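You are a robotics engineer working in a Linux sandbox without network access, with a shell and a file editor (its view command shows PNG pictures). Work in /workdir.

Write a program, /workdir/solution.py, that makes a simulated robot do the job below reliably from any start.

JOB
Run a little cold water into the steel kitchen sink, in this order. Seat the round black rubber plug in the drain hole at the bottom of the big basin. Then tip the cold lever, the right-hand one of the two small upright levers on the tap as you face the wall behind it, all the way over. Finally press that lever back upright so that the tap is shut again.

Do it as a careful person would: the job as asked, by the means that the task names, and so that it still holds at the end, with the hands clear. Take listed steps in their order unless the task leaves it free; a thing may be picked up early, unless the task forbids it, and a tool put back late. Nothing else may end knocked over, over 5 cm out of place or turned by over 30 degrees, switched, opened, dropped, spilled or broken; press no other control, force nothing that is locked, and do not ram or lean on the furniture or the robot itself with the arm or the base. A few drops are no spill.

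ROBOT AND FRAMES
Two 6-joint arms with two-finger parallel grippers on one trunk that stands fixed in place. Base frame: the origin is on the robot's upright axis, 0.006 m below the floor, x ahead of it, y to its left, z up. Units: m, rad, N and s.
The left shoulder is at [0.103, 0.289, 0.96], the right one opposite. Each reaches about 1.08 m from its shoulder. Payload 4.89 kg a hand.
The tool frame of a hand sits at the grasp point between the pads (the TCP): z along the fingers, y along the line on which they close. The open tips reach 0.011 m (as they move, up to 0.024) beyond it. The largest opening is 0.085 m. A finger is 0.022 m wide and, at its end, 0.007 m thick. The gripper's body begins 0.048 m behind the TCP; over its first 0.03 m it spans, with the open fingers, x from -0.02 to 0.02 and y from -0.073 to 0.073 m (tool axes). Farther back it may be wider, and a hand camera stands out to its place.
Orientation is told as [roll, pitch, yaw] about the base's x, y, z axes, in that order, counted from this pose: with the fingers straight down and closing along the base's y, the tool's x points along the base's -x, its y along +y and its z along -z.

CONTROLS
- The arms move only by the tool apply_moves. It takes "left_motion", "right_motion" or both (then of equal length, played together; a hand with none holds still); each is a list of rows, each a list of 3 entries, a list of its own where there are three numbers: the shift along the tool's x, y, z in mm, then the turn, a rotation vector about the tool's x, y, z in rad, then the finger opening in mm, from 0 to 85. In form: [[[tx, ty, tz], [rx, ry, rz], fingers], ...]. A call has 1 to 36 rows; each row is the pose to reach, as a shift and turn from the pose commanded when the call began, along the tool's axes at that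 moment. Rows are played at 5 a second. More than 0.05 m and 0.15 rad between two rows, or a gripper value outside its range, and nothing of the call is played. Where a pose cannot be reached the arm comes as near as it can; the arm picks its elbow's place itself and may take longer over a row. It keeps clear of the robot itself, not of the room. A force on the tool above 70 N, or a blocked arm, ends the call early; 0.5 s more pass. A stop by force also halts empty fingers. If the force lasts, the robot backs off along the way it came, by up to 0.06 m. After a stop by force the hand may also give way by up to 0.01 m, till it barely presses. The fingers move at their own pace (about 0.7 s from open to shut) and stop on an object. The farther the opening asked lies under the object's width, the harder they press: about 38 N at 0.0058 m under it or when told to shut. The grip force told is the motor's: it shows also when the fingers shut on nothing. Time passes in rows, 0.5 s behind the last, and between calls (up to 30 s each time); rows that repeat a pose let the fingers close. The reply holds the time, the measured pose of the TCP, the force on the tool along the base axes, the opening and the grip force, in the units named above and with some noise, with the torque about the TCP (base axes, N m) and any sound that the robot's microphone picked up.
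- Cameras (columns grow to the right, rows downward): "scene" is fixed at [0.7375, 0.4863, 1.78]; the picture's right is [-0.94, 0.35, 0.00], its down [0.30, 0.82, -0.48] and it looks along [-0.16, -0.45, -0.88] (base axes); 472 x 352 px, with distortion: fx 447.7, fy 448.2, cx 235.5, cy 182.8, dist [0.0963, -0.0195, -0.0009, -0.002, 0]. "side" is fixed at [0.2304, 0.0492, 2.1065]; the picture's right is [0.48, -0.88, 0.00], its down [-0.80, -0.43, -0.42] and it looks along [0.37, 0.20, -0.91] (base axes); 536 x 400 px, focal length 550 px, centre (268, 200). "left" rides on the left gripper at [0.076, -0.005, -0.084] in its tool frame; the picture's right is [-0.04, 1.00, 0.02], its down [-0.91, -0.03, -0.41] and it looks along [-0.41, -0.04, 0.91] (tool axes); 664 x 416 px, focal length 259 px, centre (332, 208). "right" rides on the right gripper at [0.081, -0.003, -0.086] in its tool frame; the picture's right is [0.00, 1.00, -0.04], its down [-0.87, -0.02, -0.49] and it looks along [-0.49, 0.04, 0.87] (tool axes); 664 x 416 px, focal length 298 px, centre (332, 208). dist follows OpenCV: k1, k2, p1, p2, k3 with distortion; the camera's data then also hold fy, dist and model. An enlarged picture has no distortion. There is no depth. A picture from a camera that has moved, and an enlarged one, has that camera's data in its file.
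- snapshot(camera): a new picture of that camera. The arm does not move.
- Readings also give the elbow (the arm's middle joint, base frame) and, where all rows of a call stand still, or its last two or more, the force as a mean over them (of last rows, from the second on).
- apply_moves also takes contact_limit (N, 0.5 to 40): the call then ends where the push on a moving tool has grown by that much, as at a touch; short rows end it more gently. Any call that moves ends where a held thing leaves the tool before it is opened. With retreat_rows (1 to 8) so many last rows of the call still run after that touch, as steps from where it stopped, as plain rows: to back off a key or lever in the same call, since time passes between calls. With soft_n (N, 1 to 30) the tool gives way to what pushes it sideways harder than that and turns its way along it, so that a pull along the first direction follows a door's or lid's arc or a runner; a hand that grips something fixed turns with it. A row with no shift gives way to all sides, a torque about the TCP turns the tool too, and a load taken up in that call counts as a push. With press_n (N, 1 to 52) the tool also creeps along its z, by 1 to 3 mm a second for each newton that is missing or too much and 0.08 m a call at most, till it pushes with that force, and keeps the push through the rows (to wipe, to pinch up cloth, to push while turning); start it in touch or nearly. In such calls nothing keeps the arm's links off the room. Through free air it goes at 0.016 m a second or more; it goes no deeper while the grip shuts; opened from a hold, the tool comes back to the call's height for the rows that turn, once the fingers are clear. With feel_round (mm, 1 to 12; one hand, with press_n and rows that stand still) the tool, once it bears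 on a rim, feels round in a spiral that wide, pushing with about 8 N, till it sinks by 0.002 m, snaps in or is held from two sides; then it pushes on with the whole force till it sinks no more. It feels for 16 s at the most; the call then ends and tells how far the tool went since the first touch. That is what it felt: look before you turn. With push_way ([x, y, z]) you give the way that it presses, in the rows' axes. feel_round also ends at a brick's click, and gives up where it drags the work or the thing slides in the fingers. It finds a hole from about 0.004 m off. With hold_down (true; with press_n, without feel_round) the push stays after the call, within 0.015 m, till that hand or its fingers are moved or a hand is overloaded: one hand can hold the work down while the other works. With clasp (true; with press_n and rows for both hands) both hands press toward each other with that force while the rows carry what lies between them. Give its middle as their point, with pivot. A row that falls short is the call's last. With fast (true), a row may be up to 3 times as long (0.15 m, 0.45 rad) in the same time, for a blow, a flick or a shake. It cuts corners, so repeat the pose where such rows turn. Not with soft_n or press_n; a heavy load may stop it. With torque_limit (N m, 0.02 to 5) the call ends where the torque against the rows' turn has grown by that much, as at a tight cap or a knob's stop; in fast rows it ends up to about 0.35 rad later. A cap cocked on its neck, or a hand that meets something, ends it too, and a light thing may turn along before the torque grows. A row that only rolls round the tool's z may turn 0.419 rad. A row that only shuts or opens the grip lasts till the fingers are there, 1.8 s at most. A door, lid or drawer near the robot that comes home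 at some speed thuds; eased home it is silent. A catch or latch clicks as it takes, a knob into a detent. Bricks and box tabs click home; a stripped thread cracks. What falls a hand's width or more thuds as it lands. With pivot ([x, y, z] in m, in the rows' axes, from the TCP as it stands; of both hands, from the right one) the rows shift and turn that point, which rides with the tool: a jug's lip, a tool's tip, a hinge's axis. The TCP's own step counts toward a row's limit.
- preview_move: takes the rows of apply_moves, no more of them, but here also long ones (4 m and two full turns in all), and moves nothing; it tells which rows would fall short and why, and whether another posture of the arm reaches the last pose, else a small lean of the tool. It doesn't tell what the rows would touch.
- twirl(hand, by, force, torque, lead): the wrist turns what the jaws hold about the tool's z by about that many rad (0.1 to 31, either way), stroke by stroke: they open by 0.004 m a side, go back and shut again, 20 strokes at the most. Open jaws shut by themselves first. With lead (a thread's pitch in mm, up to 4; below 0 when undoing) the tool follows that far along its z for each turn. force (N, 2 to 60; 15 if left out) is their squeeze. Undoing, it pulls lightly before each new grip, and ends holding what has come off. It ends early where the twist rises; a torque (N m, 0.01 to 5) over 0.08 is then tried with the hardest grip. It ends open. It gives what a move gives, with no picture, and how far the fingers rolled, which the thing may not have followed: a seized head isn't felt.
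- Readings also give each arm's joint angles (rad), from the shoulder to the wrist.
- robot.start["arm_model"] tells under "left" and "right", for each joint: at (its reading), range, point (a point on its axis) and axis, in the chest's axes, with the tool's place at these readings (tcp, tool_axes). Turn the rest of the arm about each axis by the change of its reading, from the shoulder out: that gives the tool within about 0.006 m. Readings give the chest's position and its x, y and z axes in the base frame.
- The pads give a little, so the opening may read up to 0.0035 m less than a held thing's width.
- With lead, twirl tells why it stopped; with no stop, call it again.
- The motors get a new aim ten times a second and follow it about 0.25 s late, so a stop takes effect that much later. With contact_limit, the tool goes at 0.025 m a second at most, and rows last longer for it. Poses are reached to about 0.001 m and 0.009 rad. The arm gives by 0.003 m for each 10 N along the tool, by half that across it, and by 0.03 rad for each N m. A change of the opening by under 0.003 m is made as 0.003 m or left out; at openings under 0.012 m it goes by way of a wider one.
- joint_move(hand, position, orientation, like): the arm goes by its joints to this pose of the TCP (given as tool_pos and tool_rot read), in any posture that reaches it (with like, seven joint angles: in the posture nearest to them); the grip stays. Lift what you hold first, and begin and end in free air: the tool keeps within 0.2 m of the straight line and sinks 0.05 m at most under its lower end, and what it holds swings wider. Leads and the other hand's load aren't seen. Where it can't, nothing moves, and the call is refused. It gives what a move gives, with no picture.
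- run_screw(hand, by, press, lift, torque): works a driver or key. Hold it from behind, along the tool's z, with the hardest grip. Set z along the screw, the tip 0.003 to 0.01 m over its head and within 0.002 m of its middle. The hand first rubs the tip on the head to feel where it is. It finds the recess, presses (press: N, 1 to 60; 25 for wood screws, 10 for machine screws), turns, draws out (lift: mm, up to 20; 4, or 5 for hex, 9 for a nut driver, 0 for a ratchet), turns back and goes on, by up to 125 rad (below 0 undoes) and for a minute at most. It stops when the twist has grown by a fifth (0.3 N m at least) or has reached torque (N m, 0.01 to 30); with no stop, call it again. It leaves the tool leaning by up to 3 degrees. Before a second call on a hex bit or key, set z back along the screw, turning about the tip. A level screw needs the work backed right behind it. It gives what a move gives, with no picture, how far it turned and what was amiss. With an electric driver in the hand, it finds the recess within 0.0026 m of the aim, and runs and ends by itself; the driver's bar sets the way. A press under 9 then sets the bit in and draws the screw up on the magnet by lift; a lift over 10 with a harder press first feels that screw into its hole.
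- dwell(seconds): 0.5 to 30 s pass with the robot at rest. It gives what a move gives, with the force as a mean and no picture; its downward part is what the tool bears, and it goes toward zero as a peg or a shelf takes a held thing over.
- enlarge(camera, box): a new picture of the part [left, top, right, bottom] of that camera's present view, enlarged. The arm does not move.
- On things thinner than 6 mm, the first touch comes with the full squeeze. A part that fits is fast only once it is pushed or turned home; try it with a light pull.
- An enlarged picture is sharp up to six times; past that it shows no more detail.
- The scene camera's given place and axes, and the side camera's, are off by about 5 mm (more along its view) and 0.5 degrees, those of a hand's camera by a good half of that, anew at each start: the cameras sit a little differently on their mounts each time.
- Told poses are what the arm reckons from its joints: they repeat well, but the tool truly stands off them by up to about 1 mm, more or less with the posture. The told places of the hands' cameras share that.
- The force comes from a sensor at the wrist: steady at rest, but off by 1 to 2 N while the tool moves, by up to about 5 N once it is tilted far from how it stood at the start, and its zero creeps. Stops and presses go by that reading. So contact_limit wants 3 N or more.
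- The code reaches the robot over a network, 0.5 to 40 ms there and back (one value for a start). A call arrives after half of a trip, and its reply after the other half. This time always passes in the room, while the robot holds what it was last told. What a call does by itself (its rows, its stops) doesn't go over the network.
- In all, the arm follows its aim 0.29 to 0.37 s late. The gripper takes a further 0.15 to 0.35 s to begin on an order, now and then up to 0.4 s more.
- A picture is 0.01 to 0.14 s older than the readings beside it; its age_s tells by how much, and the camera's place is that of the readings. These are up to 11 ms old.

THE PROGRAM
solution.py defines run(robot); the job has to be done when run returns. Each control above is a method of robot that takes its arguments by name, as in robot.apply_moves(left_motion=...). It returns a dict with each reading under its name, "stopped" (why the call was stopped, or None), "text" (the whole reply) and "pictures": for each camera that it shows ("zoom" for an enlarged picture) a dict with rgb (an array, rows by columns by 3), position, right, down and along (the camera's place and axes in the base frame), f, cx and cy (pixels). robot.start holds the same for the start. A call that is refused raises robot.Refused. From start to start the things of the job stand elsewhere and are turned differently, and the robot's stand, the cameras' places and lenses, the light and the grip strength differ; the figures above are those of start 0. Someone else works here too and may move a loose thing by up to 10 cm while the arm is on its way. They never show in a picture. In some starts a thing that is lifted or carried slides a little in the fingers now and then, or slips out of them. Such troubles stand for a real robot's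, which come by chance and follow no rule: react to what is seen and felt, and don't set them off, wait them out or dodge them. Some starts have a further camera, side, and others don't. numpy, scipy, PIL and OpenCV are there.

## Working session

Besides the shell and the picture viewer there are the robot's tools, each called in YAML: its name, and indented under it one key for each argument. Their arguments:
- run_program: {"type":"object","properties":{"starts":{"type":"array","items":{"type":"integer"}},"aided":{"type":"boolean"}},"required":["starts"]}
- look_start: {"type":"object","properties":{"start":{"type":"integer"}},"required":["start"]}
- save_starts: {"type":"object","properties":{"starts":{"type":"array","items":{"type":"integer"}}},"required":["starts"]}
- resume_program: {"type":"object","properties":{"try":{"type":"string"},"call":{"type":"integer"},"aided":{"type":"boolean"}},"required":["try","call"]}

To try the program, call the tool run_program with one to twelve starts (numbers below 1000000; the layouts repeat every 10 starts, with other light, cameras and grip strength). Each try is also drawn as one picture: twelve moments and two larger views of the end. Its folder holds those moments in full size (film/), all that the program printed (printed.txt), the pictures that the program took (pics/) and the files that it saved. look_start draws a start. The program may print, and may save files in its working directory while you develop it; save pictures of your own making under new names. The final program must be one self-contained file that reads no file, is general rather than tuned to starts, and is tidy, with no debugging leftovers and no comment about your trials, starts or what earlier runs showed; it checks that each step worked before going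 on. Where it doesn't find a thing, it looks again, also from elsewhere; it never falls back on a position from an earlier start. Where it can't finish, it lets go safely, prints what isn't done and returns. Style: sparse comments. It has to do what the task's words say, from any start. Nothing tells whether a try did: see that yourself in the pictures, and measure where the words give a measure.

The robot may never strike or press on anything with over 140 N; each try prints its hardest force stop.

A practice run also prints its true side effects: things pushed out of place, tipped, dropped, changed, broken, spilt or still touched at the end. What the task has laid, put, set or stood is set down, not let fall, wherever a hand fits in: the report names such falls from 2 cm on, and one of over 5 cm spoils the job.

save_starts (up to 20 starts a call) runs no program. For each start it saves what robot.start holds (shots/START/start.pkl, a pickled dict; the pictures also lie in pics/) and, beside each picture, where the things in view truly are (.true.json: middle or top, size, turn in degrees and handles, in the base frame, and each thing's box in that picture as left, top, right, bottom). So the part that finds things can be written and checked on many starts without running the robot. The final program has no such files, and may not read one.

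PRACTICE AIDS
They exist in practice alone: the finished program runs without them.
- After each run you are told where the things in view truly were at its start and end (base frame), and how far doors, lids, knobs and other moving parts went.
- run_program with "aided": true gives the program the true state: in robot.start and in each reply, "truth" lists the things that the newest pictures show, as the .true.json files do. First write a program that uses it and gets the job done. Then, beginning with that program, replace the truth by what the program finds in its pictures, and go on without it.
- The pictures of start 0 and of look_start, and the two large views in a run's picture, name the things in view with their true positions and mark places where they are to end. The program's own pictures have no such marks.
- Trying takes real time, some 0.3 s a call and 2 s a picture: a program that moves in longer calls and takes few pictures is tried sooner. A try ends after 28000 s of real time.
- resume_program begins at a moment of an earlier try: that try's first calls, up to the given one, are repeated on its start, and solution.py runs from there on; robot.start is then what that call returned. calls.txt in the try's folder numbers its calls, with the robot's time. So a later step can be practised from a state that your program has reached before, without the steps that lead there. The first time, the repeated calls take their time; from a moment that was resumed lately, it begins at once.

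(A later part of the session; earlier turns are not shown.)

```bash
cd /workdir && cat dev/main.py | sed -n 1,420p
```

```text
"""Plug the kitchen sink, then open and shut the cold tap, all with the left hand."""
from functools import partial

import cv2
import numpy as np
from scipy.optimize import least_squares, minimize
from scipy.spatial.transform import Rotation as Rot

UP = np.array([0.0, 0.0, 1.0])
LEVEL = np.eye(3)[:2]
DOWN = np.diag([-1.0, 1.0, -1.0])
USUAL_WORKTOP = 0.9
BLACK = 12

# The sink's shape in its own frame: origin on the drain, x toward the wall, y left, z up.
TOP = 0.1487
BASIN = (0.0, -0.001), (0.177, 0.160), 0.05
TRAY = (0.0085, 0.2563), (0.1155, 0.0395), 0.029
TRAY_FLOOR = 0.135
RIBS = (0.146, 0.05, -0.045, -0.14)
FRONT, RIGHT, LEDGE = -0.233, -0.2, 0.21
TAP = np.array([0.2299, 0.153, 0.2075])
LEVER_ROOT = np.array([-0.001, -0.0345, 0.013])
LEVER_TIP = np.array([-0.004, -0.0405, 0.045])
LEVER_RADIUS = 0.0042
LEVER_OPEN = 75
PLUG_RADIUS, PLUG_FACE = 0.026, 0.009
KNOB_RADIUS, KNOB_HEIGHT = 0.0085, 0.022
OVERTURNED_HEIGHT = 0.021
PLUG_SURE = 0.45
FINGER_REACH = 0.0225
WIDE, PINCH, FORK = 0.085, 0.04, 0.028
STEPS = SEAT, OPEN, SHUT = 'seat the plug', 'tip the cold lever over', 'shut the tap'


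class Trouble(Exception):
    pass


def rot(axis, angle):
    return Rot.from_euler(axis, angle).as_matrix()


def unit(v):
    return v / (np.linalg.norm(v, axis=-1, keepdims=True) + 1e-12)


def attitude(heading=0.0, lean=0.0, roll=0.0):
    """Tool axes with the fingers leaning from straight down toward the heading."""
    return rot('z', heading) @ rot('y', -lean) @ rot('z', roll) @ DOWN


def outside(shape, points):
    """Signed distance in plan from a rounded rectangle."""
    centre, half, radius = shape
    q = np.abs(points[..., :2] - centre) - half + radius
    return np.linalg.norm(np.maximum(q, 0), axis=-1) + np.minimum(q.max(-1), 0) - radius


def surface(points):
    return np.select([outside(BASIN, points) < 0, outside(TRAY, points) < 0], [0.0, TRAY_FLOOR], TOP)


def grid(xs, ys):
    return np.stack(np.meshgrid(xs, ys), -1).reshape(-1, 2)


# An outline is an array of rows [x, y, z, tangent x, tangent y, tangent z].

def stroke(a, b, step=0.002):
    a, b = np.array(a, float), np.array(b, float)
    n = max(2, int(np.linalg.norm(b - a) / step))
    return np.hstack([a + np.outer((np.arange(n) + 0.5) / n, b - a), np.tile(unit(b - a), (n, 1))])


def arc(centre, radius, start=0.0, span=2 * np.pi, step=0.003):
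    n = max(4, int(radius * span / step))
    a = start + span * (np.arange(n) + 0.5) / n
    return np.hstack([centre + radius * np.c_[np.cos(a), np.sin(a), 0 * a], np.c_[-np.sin(a), np.cos(a), 0 * a]])


def moved(outline, turn, shift=0.0):
    return np.hstack([outline[:, :3] @ turn.T + shift, outline[:, 3:] @ turn.T])


def rim(shape, step=0.004):
    centre, half, r = shape
    sides = []
    for k in range(4):
        a, b = half[k % 2], half[1 - k % 2]
        side = np.vstack([stroke([a, r - b, 0], [a, b - r, 0], step), arc([a - r, b - r, 0], r, 0, np.pi / 2, step)])
        sides.append(moved(side, rot('z', k * np.pi / 2), [*centre, TOP]))
    return np.vstack(sides)


def rod(a, b, radius, eye):
    side = radius * unit(np.cross(b - a, a - eye))
    return np.vstack([stroke(a + side, b + side), stroke(a - side, b - side)])


def drain_outline():
    return np.vstack([arc([0, 0, 0], 0.0269), arc([0, 0, 0.0004], 0.019)])


def lever_turn(degrees):
    return rot('y', -np.radians(degrees))


def lever_outline(eye, degrees=0.0, mirror=1):
    root, tip = (TAP + lever_turn(degrees) @ p * [1, mirror, 1] for p in (LEVER_ROOT, LEVER_TIP))
    return rod(root, tip, LEVER_RADIUS, eye)


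def tap_outline(eye):
    facing = np.arctan2(*(eye - TAP)[[1, 0]])
    creases = [arc(TAP + h * UP, r, facing - 1.4, 2.8, 0.0015)
               for h, r in ((-0.0533, 0.0266), (0.0227, 0.0206), (0.0355, 0.009))]
    return np.vstack(creases + [rod(TAP - 0.05 * UP, TAP - 0.02 * UP, 0.02, eye),
                                rod(TAP + 0.036 * UP, TAP + 0.07 * UP, 0.0085, eye),
                                lever_outline(eye), lever_outline(eye, mirror=-1)])


PLUG_RIM = arc(PLUG_FACE / 2 * UP, PLUG_RADIUS, step=0.004)
PLUG_INSIDE = arc(PLUG_FACE * UP, 0.02, step=0.005)
KNOB_RIM = arc(KNOB_HEIGHT * UP, KNOB_RADIUS, step=0.0024)
KNOB_INSIDE = arc(KNOB_HEIGHT * UP, 0.005)
HEADINGS = np.radians(np.arange(-180, 180, 30))
LEANS = [rot('z', heading) @ rot('y', tilt) for tilt in (0.25, 0.5, 0.75) for heading in HEADINGS]
OVERTURNS = [rot('z', heading) @ rot('y', tilt) for tilt in (2.36, 2.85) for heading in HEADINGS]


def nudged(turn, by):
    return turn @ Rot.from_rotvec(0.08 * np.r_[by, 0]).as_matrix()


def silhouette(circle, thickness, eye):
    """The outline of a round-edged disc, given the circle round its middle."""
    outline = circle.copy()
    outline[:, 2] -= thickness / 2 * np.clip(2 * unit(circle[:, :2]) @ eye[:2] / eye[2], -1, 1)
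    return outline


def edge_field(rgb, sigma, floor):
    """Per pixel: the doubled-angle edge direction, saturating with contrast, and the log brightness."""
    g = np.log(cv2.GaussianBlur(rgb.astype(np.float32), (0, 0), sigma) + BLACK)
    gx, gy = cv2.Sobel(g, -1, 1, 0) * sigma / 8, cv2.Sobel(g, -1, 0, 1) * sigma / 8
    norm = (np.sqrt((gx * gx + gy * gy).mean(2)) + floor) ** 2
    return np.dstack([(gx * gx - gy * gy).mean(2) / norm, (2 * gx * gy).mean(2) / norm, g.mean(2)])


def across(tangent):
    """The doubled-angle direction that edge_field shows on an edge with this tangent."""
    x, y = tangent[..., 0], tangent[..., 1]
    return np.stack([y * y - x * x, -2 * x * y], -1)


def search(score, place, basis, radius, step):
    """Coarse-to-fine search of a plane for the place with the best score."""
    for _ in range(3):
        span = np.arange(-radius, radius + 1e-6, step)
        places = place + grid(span, span) @ basis
        scores = score(places, max(step, 0.0015))
        place, radius, step = places[scores.argmax()], step * 4 / 3, step / 3
    return place, scores.max()


def polish(score, size, steps):
    """Local search from zero over parameters of order one, on ever sharper edges."""
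    x = np.zeros(size)
    for step in steps:
        fit = minimize(lambda x: -score(x, step), x, method='Nelder-Mead',
                       options=dict(initial_simplex=x + np.eye(size + 1, size), xatol=0.05, fatol=0.001, maxfev=250))
        x = fit.x
    return x, -fit.fun


class View:
    """A picture of the hand camera, with the camera placed in the sink's frame."""

    def __init__(self, picture, tool, state):
        self.rgb, self.f, self.tool = picture['rgb'], picture['f'], tool
        self.centre = np.array([picture['cx'], picture['cy']]) - 0.5
        self.told_eye = np.array(picture['position'])
        self.told_axes = np.array([picture['right'], picture['down'], picture['along']]).T
        self.fields = {}
        self.place(state)

    def place(self, state):
        back = rot('z', -state[3])
        self.eye = back @ (self.told_eye + self.tool @ state[4:7] - state[:3])
        self.axes = back @ Rot.from_rotvec(self.tool @ state[7:]).as_matrix() @ self.told_axes
        return self

    def project(self, points):
        d = (points - self.eye) @ self.axes
        return self.centre + self.f * d[..., :2] / np.maximum(d[..., 2:], 1e-3)

    def bearing(self, point):
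        x, y, depth = (point - self.eye) @ self.axes
        return np.array([x / depth, y / depth, depth])

    def scale(self, point):
        return self.f / max((point - self.eye) @ self.axes[:, 2], 0.05)

    def trace(self, outline, shifts, step):
        """Mean edge agreement and the log brightnesses along the outline, for each shift of it."""
        sigma = round(max(1.0, 0.6 * step * self.scale(shifts.mean(0) + outline[:, :3].mean(0))) * 2) / 2
        if sigma not in self.fields:
            self.fields[sigma] = edge_field(self.rgb, sigma, 0.02)
        points = shifts[:, None] + outline[:, :3]
        pixels = self.project(points)
        tangent = unit(self.project(points + 1e-4 * outline[:, 3:]) - pixels)
        seen = cv2.remap(self.fields[sigma], pixels.astype(np.float32), None, cv2.INTER_LINEAR)
        return (seen[..., :2] * across(tangent)).sum(-1).mean(1), seen[..., 2]

    def plug_score(self, feet, step, turn=np.eye(3)):
        eye = (self.eye - feet.mean(0)) @ turn
        parts = silhouette(PLUG_RIM, 0.005, eye), PLUG_INSIDE, silhouette(KNOB_RIM, 0.004, eye), KNOB_INSIDE
        (edge, _), (clutter, dark), (knob, _), (_, bright) = (self.trace(moved(part, turn), feet, step) for part in parts)
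        shine = np.tanh(bright.mean(1) - dark.mean(1))
        return 0.5 * np.minimum(edge, knob + 0.3) + 0.3 * knob - 0.3 * np.abs(clutter) + 0.2 * shine

    def fit_plug(self, guess, radius):
        """The plug's foot, its axis and the score of the fit; it lies flat unless only a leaning one fits."""
        ground = np.r_[guess[:2], surface(guess)]
        flat = self.refine_plug(search(self.plug_score, ground, LEVEL, radius, 0.002)[0], np.eye(3), 0.03)
        if flat[2] > PLUG_SURE:
            return flat
        trials = [search(partial(self.plug_score, turn=turn), ground - PLUG_RADIUS * turn[2, 0] * UP, LEVEL, 0.03, 0.003)
                  for turn in LEANS]
        k = np.argmax([score for _, score in trials])
        foot, axis, score = self.refine_plug(trials[k][0], LEANS[k], 0.003)
        downhill = PLUG_RADIUS * unit(axis * [1, 1, 0])
        propped = surface(foot - 1.2 * downhill) > surface(foot + downhill)
        return (foot, axis, score - 0.05) if propped else flat

    def refine_plug(self, foot, turn, stiffness):
        frame = np.array([*LEVEL, 4 * unit(self.eye - foot)]) * 0.001

        def score(x, step):
            return self.plug_score((foot + x[:3] @ frame)[None], step, nudged(turn, x[3:]))[0] - stiffness * x[2:] @ x[2:]

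        x, best = polish(score, 5, (0.0016, 0.0007))
        return foot + x[:3] @ frame, nudged(turn, x[3:])[:, 2], best


def fit_overturned(views, guess):
    """Disc centre, axis and score of a plug that lies on its knob on the basin's floor."""
    inner = np.vstack([arc([0, 0, 0], radius, step=0.007) for radius in (0.006, 0.018)])
    outer = arc([0, 0, 0], 0.035, step=0.01)

    def score(centres, step, turn):
        feet, total = centres - PLUG_FACE / 2 * turn[:, 2], 0.0
        for view in views:
            edge, _ = view.trace(moved(silhouette(PLUG_RIM, 0.005, (view.eye - feet.mean(0)) @ turn), turn), feet, step)
            dark, around = (view.trace(moved(part, turn), centres, step)[1] for part in (inner, outer))
            contrast = np.tanh(3 * (around - dark.mean(1, keepdims=True))).mean(1)
            total = total + 0.7 * edge + 0.3 * contrast - dark.std(1)
        return total / len(views)

    places = guess + grid(*[np.arange(-0.02, 0.021, 0.002)] * 2) @ LEVEL
    scores = np.array([score(places, 0.002, turn) for turn in OVERTURNS])
    i, j = np.unravel_index(scores.argmax(), scores.shape)
    x, best = polish(lambda x, step: score(places[j:j + 1] + 0.002 * x[:3], step, nudged(OVERTURNS[i], x[3:]))[0],
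                     5, (0.002, 0.0012))
    return places[j] + 0.002 * x[:3], nudged(OVERTURNS[i], x[3:])[:, 2], best


class Sink:
    """The sink's pose (x, y, z, yaw), fitted together with the hand camera's mounting error."""
    SPREAD = np.array([0.02] * 3 + [0.05] + [0.004] * 3 + [0.005] * 3)

    def __init__(self, origin, yaw):
        self.state = self.first = np.r_[origin, yaw, np.zeros(6)]
        self.sightings = []

    def to_base(self, place, axes):
        turn = rot('z', self.state[3])
        return self.state[:3] + turn @ place, turn @ axes

    def from_base(self, place, axes):
        back = rot('z', -self.state[3])
        return back @ (place - self.state[:3]), back @ axes

    def misfit(self, state):
        misses = np.array([(view.place(state).bearing(point) - seen) / noise
                           for view, point, seen, noise in self.sightings])
        misses /= (1 + (misses ** 2).sum(1, keepdims=True) / 9) ** 0.35
        return np.r_[misses.ravel(), (state - self.first) / self.SPREAD]

    def sight(self, view, outline, radius, noise, least=0.25):
        """Find the outline in the view and refine the fit with it; tells whether it was there."""
        point, sideways = outline[:, :3].mean(0), view.axes.T[:2]
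        shift, _ = search(lambda *where: view.trace(outline, *where)[0], np.zeros(3), sideways, radius, 0.0015)
        frame = np.array([*0.0006 * sideways, 0.012 * (point + shift - view.eye)])
        x, score = polish(lambda x, step: view.trace(outline, (shift + x @ frame)[None], step)[0][0], 3, (0.0012, noise))
        if score < least:
            return False
        seen = view.bearing(point + shift + x @ frame)
        self.sightings.append((view, point, seen, np.array([noise / seen[2], noise / seen[2], 0.008 * seen[2]])))
        self.state = least_squares(self.misfit, self.state, x_scale=self.SPREAD).x
        view.place(self.state)
        return True


def plan_edges(picture, points):
    """The picture's edge field, resampled onto a level grid of points in the base frame."""
    d = points - picture['position']
    depth = np.maximum(d @ picture['along'], 1e-3)
    x, y = d @ picture['right'] / depth, d @ picture['down'] / depth
    k1, k2, p1, p2, k3 = picture.get('dist', np.zeros(5))
    r2 = np.minimum(x * x + y * y, 1.4 if 'dist' in picture else 3.0)
    gain = 1 + r2 * (k1 + r2 * (k2 + r2 * k3)) + 2 * p1 * y + 2 * p2 * x
    pixels = np.dstack([picture['cx'] + picture['f'] * (x * gain + p2 * r2),
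                        picture['cy'] + picture.get('fy', picture['f']) * (y * gain + p1 * r2)]) - 0.5
    last = np.array(picture['rgb'].shape[1::-1]) - 1
    shown = (r2 < r2.max()) & (pixels > 0).all(-1) & (pixels < last).all(-1)
    plan = cv2.remap(picture['rgb'], np.clip(pixels, 0, last).astype(np.float32), None, cv2.INTER_LINEAR)
    return edge_field(plan, 1.0, 0.025)[..., :2] * shown[..., None]


def find_sink(pictures):
    """Match the worktop's pattern of edges against plan views; None unless one place stands out."""
    cell = 0.004
    xs, ys = np.arange(0.1, 1.5, cell), np.arange(-1.0, 1.7, cell)
    points = np.stack(np.broadcast_arrays(xs[None], ys[:, None], USUAL_WORKTOP), -1)
    field = sum(plan_edges(picture, points) for picture in pictures)
    field = cv2.GaussianBlur(field, (0, 0), 1.5) - cv2.GaussianBlur(field, (0, 0), 8)
    pattern = np.vstack([rim(BASIN), rim(TRAY), stroke([FRONT, RIGHT, 0], [FRONT, 0.6, 0], 2 * cell),
                         stroke([FRONT, RIGHT, 0], [0.3, RIGHT, 0], 2 * cell)]
                        + [stroke([x, 0.32, 0], [x, 0.45, 0], cell) for x in RIBS])
    yaws, scores = np.radians(np.arange(-30, 31, 2)), []
    for yaw in yaws:
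        turned = moved(pattern, rot('z', yaw))
        cells = np.round(turned[:, :2] / cell).astype(int)
        anchor = -cells.min(0)
        columns, rows = (cells + anchor).T
        kernel = np.zeros((rows.max() + 1, columns.max() + 1, 2), np.float32)
        np.add.at(kernel, (rows, columns), across(turned[:, 3:]) / len(pattern))
        scores.append(sum(cv2.filter2D(field[..., k], -1, kernel[..., k], anchor=tuple(anchor.tolist()),
                                       borderType=cv2.BORDER_CONSTANT) for k in (0, 1)))
    scores = np.array(scores)
    k, i, j = np.unravel_index(scores.argmax(), scores.shape)
    best = scores[k, i, j]
    scores[:, max(0, i - 10):i + 10, max(0, j - 10):j + 10] = 0
    return Sink([xs[j], ys[i], USUAL_WORKTOP - TOP], yaws[k]) if best > 1.25 * scores.max() else None


# Spheres [x, y, z, radius]: the hand in its tool frame, the spout relative to the tap.
HAND = np.array([[0, 0.026, 0.005, 0.013], [0, -0.026, 0.005, 0.013], [0, 0.05, -0.07, 0.024], [0, -0.05, -0.07, 0.024],
                 [0.08, 0, -0.098, 0.026], [-0.01, 0, -0.1, 0.052], [0, 0, -0.17, 0.045], [0, 0, -0.245, 0.07]])
SPOUT = np.array([[-0.09, -0.099, 0.145, 0.015], [-0.087, -0.096, 0.185, 0.02], [-0.065, -0.07, 0.22, 0.025]])


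def clearance(place, axes, shoulder):
    """Least distance of hand and forearm from the basin's walls, the spout and all behind or right of the basin."""
    centres = place + HAND[:, :3] @ axes.T
    left = np.cross(UP, centres[-1] - shoulder)
    left = rot('z', np.arcsin(min(1, 0.134 / np.linalg.norm(left)))) @ unit(left)
    inward = unit(np.cross(left, axes[:, 2]))
    if inward @ axes[:, 0] < -0.93:  # the wrist's roll is near its end
        return -1.0
    joint = centres[-1] + 0.1 * inward
    centres = np.vstack([centres, joint, joint + 0.06 * left, joint + 0.13 * left])
    radii = np.r_[HAND[:, 3], 0.063, 0.063, 0.085]
    walls = np.hypot(np.maximum(-outside(BASIN, centres), 0), np.maximum(centres[:, 2] - TOP, 0))
    walls[:2] = 1.0
    spout = (np.linalg.norm(centres[:, None] - TAP - SPOUT[:, :3], axis=2) - SPOUT[:, 3]).min(1)
    return (np.min([walls, spout, LEDGE - centres[:, 0], centres[:, 1] - RIGHT], 0) - radii).min()


def back_from(pose, distance):
    place, axes = pose
    return place - distance * axes[:, 2], axes


def lifted(pose):
    return pose[0] + 0.04 * UP, pose[1]


def in_steps(poses, step=0.04):
    """Straight lines through the poses, cut into short steps."""
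    path = [poses[0]]
    for (start, frame), (place, axes) in zip(poses, poses[1:]):
        turn = Rot.from_matrix(frame.T @ axes).as_rotvec()
        n = int(max(np.linalg.norm(place - start) / step, np.linalg.norm(turn) / 0.13)) + 1
        path += [(start + t * (place - start), frame @ Rot.from_rotvec(t * turn).as_matrix())
                 for t in np.arange(1, n + 1) / n]
    return path


def knob_pose(foot, axis, axes):
    """The pose that has the knob between the fingertips, with their corners clear of the rubber."""
    return back_from((foot + KNOB_HEIGHT * axis, axes), 0.012 + 0.008 * np.linalg.norm(np.cross(axis, axes[:, 2])))


def lever_pose(degrees, way, slack=0.0):
    """The half-open fingers as a fork on the lever's tip, about to open (way 1) or shut it (way -1)."""
    t = np.clip(degrees / 40, 0, 1)
    axes = attitude(-np.radians(25 + 7 * t), np.radians(50 + 5 * t), -np.pi / 2)
    along = lever_turn(degrees) @ unit(LEVER_TIP - LEVER_ROOT)
    pad = way * axes[:, 1]
    touch = TAP + lever_turn(degrees) @ LEVER_TIP + LEVER_RADIUS * unit(pad - (pad @ along) * along)
    fingertip = touch + 0.009 * (axes[:, 2] if pad @ along > 0 else -along)
    return fingertip - pad * (FORK / 2 - slack) - FINGER_REACH * axes[:, 2] - 0.002 * axes[:, 0], axes


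class Arm:
    def __init__(self, robot, side):
        self.robot, self.side = robot, side
        self.read(robot.start)
        self.grip = min(0.085, self.opening)
        self.aim = self.place, self.axes

    def read(self, reply):
        self.place = np.array(reply[self.side + '_tool_pos'], float)
        self.axes = Rot.from_euler('xyz', reply[self.side + '_tool_rot']).as_matrix() @ DOWN
        self.opening = reply[self.side + '_opening']

    def motion(self, poses):
```

```bash
cd /workdir && sed -n 420,780p dev/main.py
```

```text
    def motion(self, poses):
        start, frame = self.aim
        return {self.side + '_motion': [[(1000 * (place - start) @ frame).tolist(),
                                         Rot.from_matrix(frame.T @ axes).as_rotvec().tolist(), 1000 * self.grip]
                                        for place, axes in poses]}

    def reaches(self, poses):
        return 'fall short' not in self.robot.preview_move(**self.motion(poses))['text']

    def follow(self, poses, step=0.04, limit=None):
        """Move in straight lines through the poses; tells whether the move was stopped."""
        path = in_steps([self.aim, *poses], step)
        for i in range(1, len(path), 36):
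            part = path[i:i + 36]
            reply = self.robot.apply_moves(**self.motion(part), **({'contact_limit': limit} if limit else {}))
            self.read(reply)
            self.aim = part[-1]
            if reply['stopped']:
                # The commanded pose is left on the path, as far along as the tool got.
                passed = [(a + t * (b - a), axes) for (a, _), (b, axes) in zip(path[i - 1:], part)
                          for t in np.linspace(0, 1, 40)]
                place, axes = min(passed, key=lambda pose: np.linalg.norm(pose[0] - self.place))
                self.aim = (place, axes) if limit else (self.place, self.axes)
                return True
        if not limit and (np.linalg.norm(self.aim[0] - self.place) > 0.0015
                          or np.abs(self.aim[1] - self.axes).max() > 0.012):
            self.aim = self.place, self.axes
        return False


OVERVIEW = np.array([-0.08, 0.12, 0.37]), attitude(0, 0.1)
BASIN_VIEWS = [(np.array([0.0, 0.08, 0.24]), DOWN), (np.array([-0.04, -0.07, 0.24]), DOWN)]
PLUG_VIEWS = [(np.array([-0.04, 0.25, 0.32]), attitude(0, 0.08)), OVERVIEW, *BASIN_VIEWS,
              (np.array([-0.15, 0.15, 0.33]), attitude(0, 0.4))]
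DRAIN_VIEWS = [back_from((np.zeros(3), attitude(heading, lean)), distance)
               for heading, lean, distance in ((0, 0.45, 0.25), (-1.1, 0.4, 0.24), (0, 0.1, 0.08), (1.0, 0, 0.2))]
TAP_VIEWS = [back_from((TAP + [0, 0.02, 0.04], attitude(heading, 0.85)), distance)
             for heading, distance in ((0.0, 0.18), (-0.25, 0.15))]
MIDWAY = np.array([-0.06, 0.06, 0.26]), attitude(0, 0.1)
HOLDS = [(abs(lean) + 0.15 * abs(heading), attitude(heading, lean))
         for heading in np.radians(np.arange(-165, 166, 15)) for lean in (0.0, 0.15, 0.3, 0.45, 0.55, -0.15, -0.3)]


class Job:
    """All poses here are in the sink's frame."""

    def __init__(self, robot):
        self.robot, self.left, self.right = robot, Arm(robot, 'left'), Arm(robot, 'right')
        self.sink = self.empty_basin = None
        self.to_do = list(STEPS)
        self.way_out = []
        self.shoulder = np.add(robot.start['chest position'], robot.start['arm_model']['left']['point'][0])
        self.camera = robot.start['pictures']['left']
        self.mount = {key: self.camera[key] @ self.left.axes for key in ('right', 'down', 'along')}
        self.mount['position'] = (self.camera['position'] - self.left.place) @ self.left.axes

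    def pose(self):
        return self.sink.from_base(self.left.place, self.left.axes)

    def room(self, *poses):
        shoulder = self.sink.from_base(self.shoulder, DOWN)[0]
        return min(clearance(*pose, shoulder) for pose in in_steps(poses))

    def reaches(self, *poses):
        return self.left.reaches([self.sink.to_base(*pose) for pose in poses])

    def move(self, *poses, grip=None, **how):
        if grip is not None:
            self.left.grip = grip
        return self.left.follow([self.sink.to_base(*pose) for pose in poses] or [self.left.aim], **how)

    def travel(self, *poses, **how):
        self.move(*poses, **how)
        if np.linalg.norm(self.pose()[0] - poses[-1][0]) > 0.02:
            raise Trouble('the arm was held up on its way')

    def look(self, at=None, half_height=0.05):
        """The hand camera's whole view, or an enlargement around a point."""
        if at is None:
            return View(self.robot.snapshot(camera='left')['pictures']['left'], self.left.axes, self.sink.state)
        camera = dict(self.camera, **{key: self.left.axes @ v for key, v in self.mount.items()})
        camera['position'] += self.left.place
        view = View(camera, self.left.axes, self.sink.state)
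        size = np.array(view.rgb.shape[1::-1])
        half = size * np.clip(view.scale(at) * half_height / size[1], 1 / 12, 0.49)
        middle = np.clip(view.project(at), half, size - half)
        reply = self.robot.enlarge(camera='left', box=np.r_[middle - half, middle + half].round().astype(int).tolist())
        return View(reply['pictures']['zoom'], self.left.axes, self.sink.state)

    def locate_sink(self):
        pictures = [p for name, p in self.robot.start['pictures'].items() if name != 'side']
        for heading in (0.0, 0.4, -0.4, None):
            self.sink = find_sink(pictures)
            if self.sink or heading is None:
                break
            for arm, y in ((self.right, -0.22), (self.left, 0.22)):
                arm.follow([(np.array([0.4, y, 1.25]), attitude(heading, 0.6))])
            pictures = [self.robot.snapshot(camera=name)['pictures'][name] for name in self.robot.start['pictures']]
        if not self.sink:
            raise Trouble('no sink in view')
        x, y, _ = self.sink.from_base(*self.right.aim)[0]
        self.right.follow([(self.sink.to_base([min(x, -0.28), side, 0.5], DOWN)[0], DOWN) for side in (y, min(y, -0.3))])
        place, axes = OVERVIEW
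        self.travel((np.array([-0.1, max(self.pose()[0][1], place[1]), place[2]]), axes), OVERVIEW)
        self.way_out = [MIDWAY]

    def survey(self):
        """Pin down the drain and the tap from several sides, which also calibrates the camera."""
        self.empty_basin = self.look()
        for shape in (BASIN, TRAY):
            self.sink.sight(self.empty_basin, rim(shape), 0.03, 0.002)
        seen = 0
        for pose in DRAIN_VIEWS:
            if (seen or pose[0][2] > TOP) and self.reaches(pose):
                self.travel(pose, grip=PINCH)
                seen += self.sink.sight(self.look(np.zeros(3)), drain_outline(), 0.012 if seen > 1 else 0.024, 0.0005, 0.3)
        if seen < 2:
            raise Trouble('no drain hole in view')
        self.travel(MIDWAY)
        for pose in TAP_VIEWS:
            if self.reaches(pose):
                self.travel(pose)
                view = self.look(TAP, 0.075)
                if self.sink.sight(view, tap_outline(view.eye), 0.015, 0.0008):
                    return
        raise Trouble('no tap in view')

    def find_plug(self, first_view):
        """Foot and axis of the plug if it stands knob up, else None."""
        places = grid(np.arange(FRONT, LEDGE - PLUG_RADIUS, 0.003), np.arange(RIGHT, 0.46, 0.003))
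        places = np.c_[places, surface(places)]
        for pose in PLUG_VIEWS[first_view:] + PLUG_VIEWS[:first_view]:
            if not self.reaches(pose):
                continue
            self.travel(pose, grip=WIDE)
            view = self.look()
            scores = np.concatenate([view.plug_score(part, 0.003) for part in np.array_split(places, 8)])
            for _ in range(2):
                guess = places[scores.argmax()]
                foot, axis, score = self.look(guess + PLUG_FACE * UP).fit_plug(guess, 0.016)
                if score > PLUG_SURE:
                    return foot, axis
                scores[np.linalg.norm(places - guess, axis=1) < 0.025] = -1
        return None

    def find_overturned(self):
        """Disc centre and axis of a plug that has fallen into the basin, where that has darkened."""
        places = grid(*[np.arange(-0.16, 0.16, 0.004)] * 2)
        places = np.insert(places[outside(BASIN, places) < -0.015], 2, OVERTURNED_HEIGHT, 1)
        self.travel(OVERVIEW, grip=WIDE)
        before, now = (view.place(self.sink.state).trace(arc([0, 0, 0], 0.01), places, 0.008)[1]
                       for view in (self.empty_basin, self.look()))
        darkened = (before - now).mean(1) * (np.minimum(before, now).min(1) > np.log(BLACK))
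        for _ in range(3):
            guess, views = places[darkened.argmax()], []
            for pose in (OVERVIEW, *BASIN_VIEWS):
                if pose is OVERVIEW or self.reaches(pose):
                    self.travel(pose)
                    views.append(self.look(guess))
            centre, axis, score = fit_overturned(views, guess)
            if score > 0.3:
                return centre, axis
            darkened[np.linalg.norm(places - guess, axis=1) < 0.03] = -1
        raise Trouble('no plug in view')

    def best_grasp(self, options, after=()):
        """Of (awkwardness, pose) pairs, the best pose that keeps clear and is in reach, else None."""
        rated = [(awkward, self.room(back_from(pose, 0.1), pose), pose) for awkward, pose in options]
        for _, room, pose in sorted(rated, key=lambda r: r[0] + 40 * max(0, 0.02 - r[1])):
            hover, seat = back_from(pose, 0.11), knob_pose(np.zeros(3), UP, pose[1])
            if (room > 0 and self.room(self.pose(), hover, MIDWAY) > 0
                    and self.room(seat, back_from(seat, 0.06), MIDWAY) > 0 and self.reaches(*after, hover, pose, seat)):
                return pose
        return None

    def best_lay(self, take, options):
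        return take and self.best_grasp([(awkward, lay) for awkward, lay in options
                                         if self.room(lifted(take), lifted(lay)) > 0], [take])

    def plan_by_edge(self, centre, axis):
        """Pinch the raised edge of an overturned plug and lay it down leaning toward its foot."""
        heading = np.arctan2(axis[1], axis[0])
        edge = centre + PLUG_RADIUS * unit(UP - axis[2] * axis)
        for roll in np.copysign(np.pi / 2, heading) * np.array([-1, 1]):
            take = self.best_grasp([(-lean, back_from((edge, attitude(heading, -lean, roll)), FINGER_REACH - 0.017))
                                    for lean in (0.45, 0.3, 0.15, 0.0) if axis[2] > -0.87])
            lay = self.best_lay(take, [(-np.cos(h - heading) - 10 * lean,
                                        (rot('z', h) @ [out, 0, 0.044], attitude(h, lean, roll)))
                                       for h in HEADINGS for out in (0.05, 0.09) for lean in (0.55, 0.45)])
            if lay:
                return take, lay, 0.054
        return None

    def plan_by_width(self, centre, axis):
        """Take an overturned plug across its disc and lay it down in the open, with its knob turned upward a little."""
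        take = self.best_grasp([(awkward + 5 * (axis @ axes[:, 1]) ** 2, back_from((centre, axes), 0.014))
                                for awkward, axes in HOLDS])
        if not take:
            return None
        lays = [rot('z', yaw) @ take[1] @ rot('y', tip) for yaw in (1, -1, 0.3) for tip in (-0.6, -0.45, 0, 0.45, 0.6)]
        lay = self.best_lay(take, [(-10 * (axes @ take[1].T @ axis)[2], (np.r_[0.1 * axes[:2, 2], 0.03], axes))
                                   for axes in lays])
        return lay and (take, lay, 0.072)

    def right_plug(self):
        plug = self.find_overturned()
        plan = self.plan_by_edge(*plug) or self.plan_by_width(*plug)
        if not plan:
            raise Trouble('the plug is out of reach')
        take, lay, opening = plan
        self.travel(back_from(take, 0.1), grip=opening)
        self.move(back_from(take, 0.035))
        if self.move(take, step=0.004, limit=5):
            self.move(back_from(self.pose(), 0.003))
        self.move(grip=0.0)
        self.move(lifted(take), lifted(lay), step=0.02)
        if self.left.opening > 0.003:
            self.move(lay, step=0.002, limit=4)
        self.move(grip=opening)
        self.move(back_from(self.pose(), 0.08), step=0.01)

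    def pick_plug(self, foot, axis):
        grasp = self.best_grasp([(awkward + (axis @ axes) ** 2 @ [2, 5, 0], knob_pose(foot, axis, axes))
                                 for awkward, axes in HOLDS])
        if not grasp:
            return False
        axes = grasp[1]
        for height in (0.1, 0.04, 0.04, 0.04):
            hover = back_from(knob_pose(foot, axis, axes), height)
            if self.room(hover) < 0 or not self.reaches(hover):
                return False
            self.travel(hover, grip=PINCH)
            self.way_out = [back_from(hover, 0.1 - height), MIDWAY]
            expected = foot
            foot, axis, score = self.look(foot + PLUG_FACE * UP, 0.06).fit_plug(foot, 0.04)
            if score < 0.8 * PLUG_SURE:
                return False
            if height < 0.1 and np.linalg.norm(foot - expected) < 0.008:
                break
        grasp = knob_pose(foot, axis, axes)
        if self.move(back_from(grasp, 0.02), grasp, step=0.004, limit=6):
            self.move(back_from(self.pose(), 0.003))
        self.move(grip=0.0)
        if abs(self.left.opening - 2 * KNOB_RADIUS) > 0.006:
            self.move(grip=PINCH)
            return False
        return True

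    def place_plug(self):
        """Carry the plug low to the drain, press it home and let go; tells whether it got there."""
        place, axes = self.pose()
        seat = knob_pose(np.zeros(3), UP, axes)[0]
        if place[2] > TRAY_FLOOR:
            height = seat[2] + TOP + 0.015
            way = [np.r_[place[:2], max(height, place[2] + 0.01)], np.array([0.0, 0.07, height]), seat + 0.1 * UP]
        else:
            way = [place + 0.015 * UP]
        self.way_out = [MIDWAY]
        stopped = self.move(*[(p, axes) for p in way + [seat + 0.015 * UP]], step=0.025)
        if self.left.opening > 0.008:
            place = self.pose()[0]
            if stopped:
                seat = np.r_[place[:2], surface(place) + seat[2]]
            self.move((seat - 0.018 * UP, axes), step=0.0015, limit=8 if stopped else 30)
        held = self.left.opening > 0.008
        self.move(grip=PINCH)
        self.move(back_from(self.pose(), 0.06))
        return held and not stopped

    def plug_is_seated(self, tolerance):
        view = self.look(PLUG_FACE * UP)
        foot, score = search(view.plug_score, np.zeros(3), LEVEL, 0.016, 0.002)
        return score > PLUG_SURE and np.linalg.norm(foot) < tolerance

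    def seat_plug(self):
        for attempt in range(15):
            plug = self.find_plug(attempt % len(PLUG_VIEWS))
            if not plug:
                self.right_plug()
            elif self.pick_plug(*plug) and self.place_plug() and self.plug_is_seated(0.003 + 0.0003 * attempt):
                self.to_do.remove(SEAT)
                return
            self.withdraw()
        raise Trouble('the plug would not go into the drain')

    def seen_lever_angle(self):
        view = self.look(TAP + 0.01 * UP, 0.065)
        self.sink.sight(view, tap_outline(view.eye), 0.0045, 0.0008)
        return max(range(0, LEVER_OPEN + 1, 3),
                   key=lambda a: view.trace(lever_outline(view.eye, a), np.zeros((1, 3)), 0.001)[0][0])

    def push_lever(self, angle, way):
        """Push the lever along its arc until its stop is felt; gives the angle that the hand got to."""
        stop = LEVER_OPEN if way > 0 else 0
        self.move(lever_pose(angle - 5 * way, way, 0.002),
                  *[lever_pose(a, way) for a in np.arange(angle, stop - 9 * way, 5 * way)], limit=40)
        felt = self.move(*[lever_pose(stop + a * way, way) for a in range(-8, 28, 2)], limit=10)
        place = self.pose()[0]
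        angle = min(range(-30, 105), key=lambda a: np.linalg.norm((lever_pose(a, way)[0] - place)[::2]))
        return np.clip(angle, 0, LEVER_OPEN), felt and abs(angle - stop) < 12

    def work_lever(self):
        stand_off = back_from(lever_pose(0, 1, 0.004), 0.06)
        outer = stand_off[0] - [0.1, 0.03, 0.02], stand_off[1]
        self.travel(MIDWAY, outer, grip=FORK)
        self.way_out = [stand_off, outer, MIDWAY]
        self.travel(stand_off)
        angle = self.seen_lever_angle()
        for _ in range(4):
            entry = lever_pose(angle, 1, 0.005)
            self.travel(back_from(entry, 0.04))
            if not self.move(entry, step=0.005, limit=8):
                if OPEN in self.to_do:
                    angle, at_stop = self.push_lever(angle, 1)
                    if at_stop:
                        self.to_do.remove(OPEN)
                angle, at_stop = self.push_lever(angle, -1)
                self.move(lever_pose(angle, -1, 0.005), step=0.005)
            else:
                at_stop = False
            self.travel(back_from(self.pose(), 0.04), stand_off, step=0.015)
            angle = self.seen_lever_angle()
            if at_stop and angle < 8 and self.to_do == [SHUT]:
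                self.to_do.clear()
                return
        raise Trouble('the cold lever would not go to its stop')

    def withdraw(self):
        if self.way_out:
            self.move(*self.way_out)
            self.way_out = [MIDWAY]

    def do(self):
        self.locate_sink()
        self.survey()
        for _ in range(2):
            self.seat_plug()
            self.work_lever()
            self.withdraw()
            if self.plug_is_seated(0.008):
                return
            self.to_do = list(STEPS)
        raise Trouble('the plug did not stay in the drain')


def run(robot):
    job = Job(robot)
    try:
        job.do()
    except (Trouble, robot.Refused) as trouble:
        print(f"Not done: {', '.join(job.to_do)} ({trouble}).")
        job.withdraw()
```

```bash
cd /workdir && cat dev/d8.py; echo ------; cat dev/x_rim.py; echo -----; cat dev/build.sh; cat dev/ks.py; ls runs | tail -5
```

```text
from d2 import *
import time
np.set_printoptions(suppress=True,precision=2,linewidth=190)
cv2.setNumThreads(1)
def one(d):
    out=[]
    try: K=pickle.load(open(d+'/keep.pkl','rb'))
    except Exception: return out
    for i,k in enumerate(K):
        if k['tag'] in('pick_plug','find_plug','find_overturned') and k['pic']['f']>330 and 'sink plug' in k['T']:
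            t=k['T']['sink plug'];st=k['state'];B=rot('z',-st[3])
            knob=B@(np.array(t['handles'][0])-st[:3]);c=B@(np.array(t['centre'])-st[:3])
            v=View(k['pic'],k['axes'],st);there=np.linalg.norm(v.project(c)-[332,208])<130
            ray=v.axes@np.r_[(np.array([332,208])-v.centre)/v.f,1]
            for z in(TOP,TRAY_FLOOR,0):
                g=v.eye+ray*(z+.008-v.eye[2])/ray[2]
                if surface(g)==z: break
            t0=time.process_time();p,a,s=v.fit_plug(g,.016)
            out.append((d[8:],i,k['tag'],there,t['tilt'],round(s,2),round(np.degrees(np.arccos(a[2]))),round(1000*np.linalg.norm(p+KNOB_HEIGHT*a-knob),1),p,round(time.process_time()-t0,1)))
    return out
if __name__=='__main__':
    import multiprocessing as mp
    with mp.Pool(2) as pool: R=sum(pool.map(one,sorted(glob.glob('../runs/01[3-9]*')+glob.glob('../runs/02*'))),[])
    pickle.dump(R,open('R.pkl','wb'))
    print('true upright',len([r for r in R if r[3] and r[4]<10]));[print(*r) for r in sorted([r for r in R if r[3] and r[4]<10],key=lambda r:r[5])[:6]]
    print('leaning');[print(*r) for r in R if r[3] and 10<=r[4]<80]
    print('overturned',len([r for r in R if r[3] and r[4]>=80]));[print(*r) for r in sorted([r for r in R if r[3] and r[4]>=80],key=lambda r:-r[5])[:10]]
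    print('false',len([r for r in R if not r[3]]));[print(*r) for r in sorted([r for r in R if not r[3]],key=lambda r:-r[5])[:10]]
------
_ys = [0.229, 0.221, 0.236, 0.166]
_place = Job.place_plug
def _drop(self):
    if not _ys: return _place(self)
    if self.pose()[0][2] > .1 and len(_ys) < 4:
        _place(self); self.plug_is_seated(.003); return False
    p, R = self.pose(); h = 0.034 + TOP + 0.015
    self.move((np.r_[p[:2], h], R), (np.array([0.02, _ys.pop(0), h]), R))
    self.move(grip=PINCH)
    self.way_out = [MIDWAY]
    return False
Job.place_plug = _drop
-----
cd /workdir/dev; python - "$@" <<'P'
import sys
h=open('harness.py').read()
if len(sys.argv)>1: h=h.replace('#EXTRA',open(sys.argv[1]).read())
open('../solution.py','w').write(open('main.py').read()+h)
P
import sys,pickle,cv2,numpy as np,glob,os
tags=sys.argv[1].split(',');n=int(sys.argv[2]);s=float(sys.argv[3]);ims=[]
for d in sys.argv[4:]:
    for k in pickle.load(open(d+'/keep.pkl','rb')):
        if k['tag'] in tags:
            im=cv2.resize(k['pic']['rgb'][::-1,::-1,::-1].copy(),None,fx=s,fy=s,interpolation=cv2.INTER_AREA)
            cv2.putText(im,d.split('start')[-1]+' '+k['tag'],(3,12),0,.4,(0,255,255));ims.append(im)
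while len(ims)%n: ims.append(0*ims[0])
cv2.imwrite('/workdir/dev/s.png',np.vstack([np.hstack(ims[i:i+n]) for i in range(0,len(ims),n)]))
023_start77
023_start84
024_start70
025_start71
025_start74
```

```bash
cd /workdir && grep -nE "PLUG|OVER|STEP|END|leant" runs/025_start74/log.txt | cut -c1-220 | head -90
```

```text
17:PLUG 7 [0.0641 0.2598 0.1348] [ 0.03 -0.    1.  ] 0.62 knoberr [-0.6 -0.2  1.2] tilt 0
18:STEP grasp (array([ 0.,  0., -1.]), array([-1.,  0.,  0.]), np.float64(0.066))
20:PLUG 8 [0.0645 0.2597 0.1351] [0.03 0.   1.  ] 0.74 knoberr [-0.3 -0.3  1.5] tilt 0
22:PLUG 9 [0.0638 0.2597 0.1346] [ 0.   -0.03  1.  ] 0.71 knoberr [0.4 0.  0.9] tilt 0
26:STEP pick_plug False 
29:PLUG 11 [0.0197 0.2486 0.1346] [0.04 0.01 1.  ] 0.72 knoberr [ 0.6 -0.   0.9] tilt 0
30:STEP grasp (array([ 0.,  0., -1.]), array([-1.,  0.,  0.]), np.float64(0.066))
32:PLUG 12 [0.0196 0.2492 0.1346] [ 0.01 -0.02  1.  ] 0.76 knoberr [-0.  -0.1  1. ] tilt 0
34:PLUG 13 [0.0194 0.2488 0.1345] [ 0.03 -0.02  1.  ] 0.77 knoberr [ 0.1 -0.4  0.8] tilt 0
37:STEP pick_plug True 
42:PLUG 15 [0.1042 0.2653 0.1349] [-0.04  0.02  1.  ] 0.3 knoberr [83.3 30.  -8.8] tilt 31
43:PLUG 16 [-0.087   0.2578  0.1354] [ 0.01 -0.01  1.  ] 0.23 knoberr [-106.9   35.5   -8.3] tilt 31
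45:PLUG 18 [-0.1377 -0.1826  0.1495] [-0.01 -0.02  1.  ] 0.26 knoberr [-189.4 -400.5    5.8] tilt 31
46:PLUG 19 [-0.1518  0.1348 -0.0004] [0.01 0.   1.  ] 0.2 knoberr [-180.3  -82.3 -144. ] tilt 31
48:PLUG 21 [0.0198 0.217  0.148 ] [0.01 0.52 0.85] 0.56 knoberr [-2.5 -1.3  1.2] tilt 31
49:STEP grasp (array([ 0.  , -0.3 , -0.96]), array([-0.  ,  0.96, -0.3 ]), np.float64(0.074))
51:PLUG 22 [0.0218 0.2163 0.1455] [0.05 0.49 0.87] 0.59 knoberr [ 0.5 -2.7 -1. ] tilt 31
53:PLUG 23 [0.0225 0.2304 0.1471] [0.01 0.   1.  ] 0.19 knoberr [0.5 0.6 3.4] tilt 31
54:STEP pick_plug False 
57:PLUG 25 [-0.14   -0.163   0.1505] [0.   0.01 1.  ] 0.23 knoberr [-189.9 -380.1    6.9] tilt 31
58:PLUG 26 [-0.1515  0.1321  0.0007] [-0.01 -0.    1.  ] 0.22 knoberr [-180.6  -85.2 -142.9] tilt 31
60:PLUG 28 [0.0966 0.2675 0.1351] [0.04 0.01 1.  ] 0.29 knoberr [77.6 32.5 -8.6] tilt 31
61:PLUG 29 [0.0231 0.2182 0.1451] [0.   0.5  0.87] 0.58 knoberr [ 0.8 -0.8 -1.4] tilt 31
62:STEP grasp (array([ 0.  , -0.3 , -0.96]), array([-0.  ,  0.96, -0.3 ]), np.float64(0.072))
64:PLUG 30 [0.0216 0.2162 0.145 ] [-0.    0.52  0.86] 0.53 knoberr [-1.  -2.3 -1.8] tilt 31
66:PLUG 31 [0.0223 0.2319 0.148 ] [-0.    0.02  1.  ] 0.2 knoberr [0.2 2.4 4.3] tilt 31
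67:STEP pick_plug False 
70:PLUG 33 [0.0979 0.2696 0.1353] [ 0.01 -0.    1.  ] 0.28 knoberr [78.4 34.1 -8.3] tilt 31
71:PLUG 34 [0.0211 0.2177 0.1469] [-0.    0.51  0.86] 0.57 knoberr [-1.3 -0.8  0.2] tilt 31
72:STEP grasp (array([ 0.  , -0.3 , -0.96]), array([-0.  ,  0.96, -0.3 ]), np.float64(0.073))
74:PLUG 35 [0.0216 0.2163 0.1457] [0.06 0.49 0.87] 0.59 knoberr [ 0.4 -2.7 -0.9] tilt 31
76:PLUG 36 [0.0227 0.2309 0.1467] [-0.    0.02  1.  ] 0.2 knoberr [0.4 1.4 3.1] tilt 31
77:STEP pick_plug False 
80:PLUG 38 [0.104  0.27   0.1347] [0.05 0.03 1.  ] 0.32 knoberr [85.4 34.8 -9. ] tilt 31
81:PLUG 39 [0.0212 0.2182 0.1471] [0.03 0.52 0.85] 0.62 knoberr [-0.6 -0.1  0.2] tilt 31
82:STEP grasp (array([ 0.  , -0.3 , -0.96]), array([-0.  ,  0.96, -0.3 ]), np.float64(0.073))
84:PLUG 40 [0.0213 0.2164 0.1453] [0.06 0.49 0.87] 0.58 knoberr [ 0.1 -2.8 -1.2] tilt 31
86:PLUG 41 [0.0224 0.2307 0.1473] [ 0.02 -0.01  1.  ] 0.19 knoberr [0.5 0.6 3.6] tilt 31
87:STEP pick_plug False 
90:PLUG 43 [0.1063 0.2683 0.135 ] [ 0.01 -0.02  1.  ] 0.26 knoberr [86.8 31.9 -8.6] tilt 31
91:PLUG 44 [-0.1532  0.1233  0.0001] [ 0.01 -0.01  1.  ] 0.22 knoberr [-182.5  -93.9 -143.5] tilt 31
93:PLUG 46 [0.104  0.2649 0.1356] [-0.04  0.02  1.  ] 0.3 knoberr [83.2 29.5 -8.1] tilt 31
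94:PLUG 47 [-0.0864  0.2568  0.1352] [-0.02 -0.02  1.  ] 0.23 knoberr [-107.    34.3   -8.5] tilt 31
96:PLUG 49 [-0.1419 -0.1637  0.15  ] [0.01 0.01 1.  ] 0.23 knoberr [-191.7 -380.5    6.4] tilt 31
97:PLUG 50 [-0.151   0.1352  0.0001] [-0.02 -0.    1.  ] 0.21 knoberr [-180.1  -82.  -143.5] tilt 31
99:PLUG 52 [0.0972 0.269  0.1348] [0.06 0.01 1.  ] 0.29 knoberr [78.9 33.7 -8.9] tilt 31
100:PLUG 53 [0.0224 0.2177 0.1459] [0.   0.5  0.86] 0.57 knoberr [-0.  -1.1 -0.8] tilt 31
101:STEP grasp (array([ 0.  , -0.3 , -0.96]), array([-0.  ,  0.96, -0.3 ]), np.float64(0.072))
103:PLUG 54 [0.0218 0.2165 0.1454] [0.02 0.5  0.87] 0.56 knoberr [-0.3 -2.5 -1.2] tilt 31
105:PLUG 55 [0.0227 0.2307 0.1471] [-0.   -0.01  1.  ] 0.18 knoberr [0.4 0.6 3.4] tilt 31
106:STEP pick_plug False 
109:PLUG 57 [0.104  0.2651 0.135 ] [-0.04  0.01  1.  ] 0.3 knoberr [83.1 29.6 -8.7] tilt 31
110:PLUG 58 [-0.1414 -0.129   0.0001] [-0.02 -0.    1.  ] 0.23 knoberr [-189.5 -346.2 -143.6] tilt 31
112:PLUG 60 [-0.1451 -0.1646  0.1491] [ 0.   -0.02  1.  ] 0.24 knoberr [-195.1 -382.     5.4] tilt 31
113:PLUG 61 [-0.1517  0.1349  0.0002] [-0.03  0.    1.  ] 0.2 knoberr [-181.   -82.2 -143.5] tilt 31
115:PLUG 63 [0.0965 0.269  0.1351] [ 0.08 -0.    1.  ] 0.3 knoberr [78.5 33.6 -8.6] tilt 31
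116:PLUG 64 [ 0.1625 -0.0821 -0.0002] [ 0.03 -0.    1.  ] 0.16 knoberr [ 118.2 -321.3 -143.8] tilt 31
118:PLUG 66 [0.1059 0.268  0.1343] [0.03 0.   1.  ] 0.27 knoberr [86.8 32.1 -9.4] tilt 31
119:PLUG 67 [-0.1468  0.1845  0.1485] [0.01 0.   1.  ] 0.22 knoberr [-171.7  -33.2    4.8] tilt 31
121:PLUG 69 [0.1061 0.2681 0.1346] [ 0.   -0.05  1.  ] 0.25 knoberr [86.3 31.1 -9.1] tilt 31
122:PLUG 70 [-0.1648  0.3444  0.1488] [-0.01  0.01  1.  ] 0.23 knoberr [-178.7  127.8    5.1] tilt 31
127:OVER 74 [0.148 0.136 0.021] [0.1654 0.1403 0.0216] [ 0.43 -0.89 -0.13] 0.18 true [0.0211 0.2203 0.1505] 83 31
131:OVER 77 [-0.088  0.14   0.021] [-0.0943  0.1315  0.0152] [-0.09 -0.72 -0.69] 0.07 true [0.0211 0.2203 0.1505] 83 31
135:OVER 80 [-0.004  0.     0.021] [-0.0071 -0.0037  0.0181] [-0.08 -0.2  -0.98] 0.12 true [0.0211 0.2203 0.1505] 83 31
137:END ['seat the plug', 'tip the cold lever over', 'shut the tap'] [ 0.6073 -0.0067  0.7513 -0.0715 -0.0015 -0.0012  0.0001  0.0005 -0.0012  0.0012]
```

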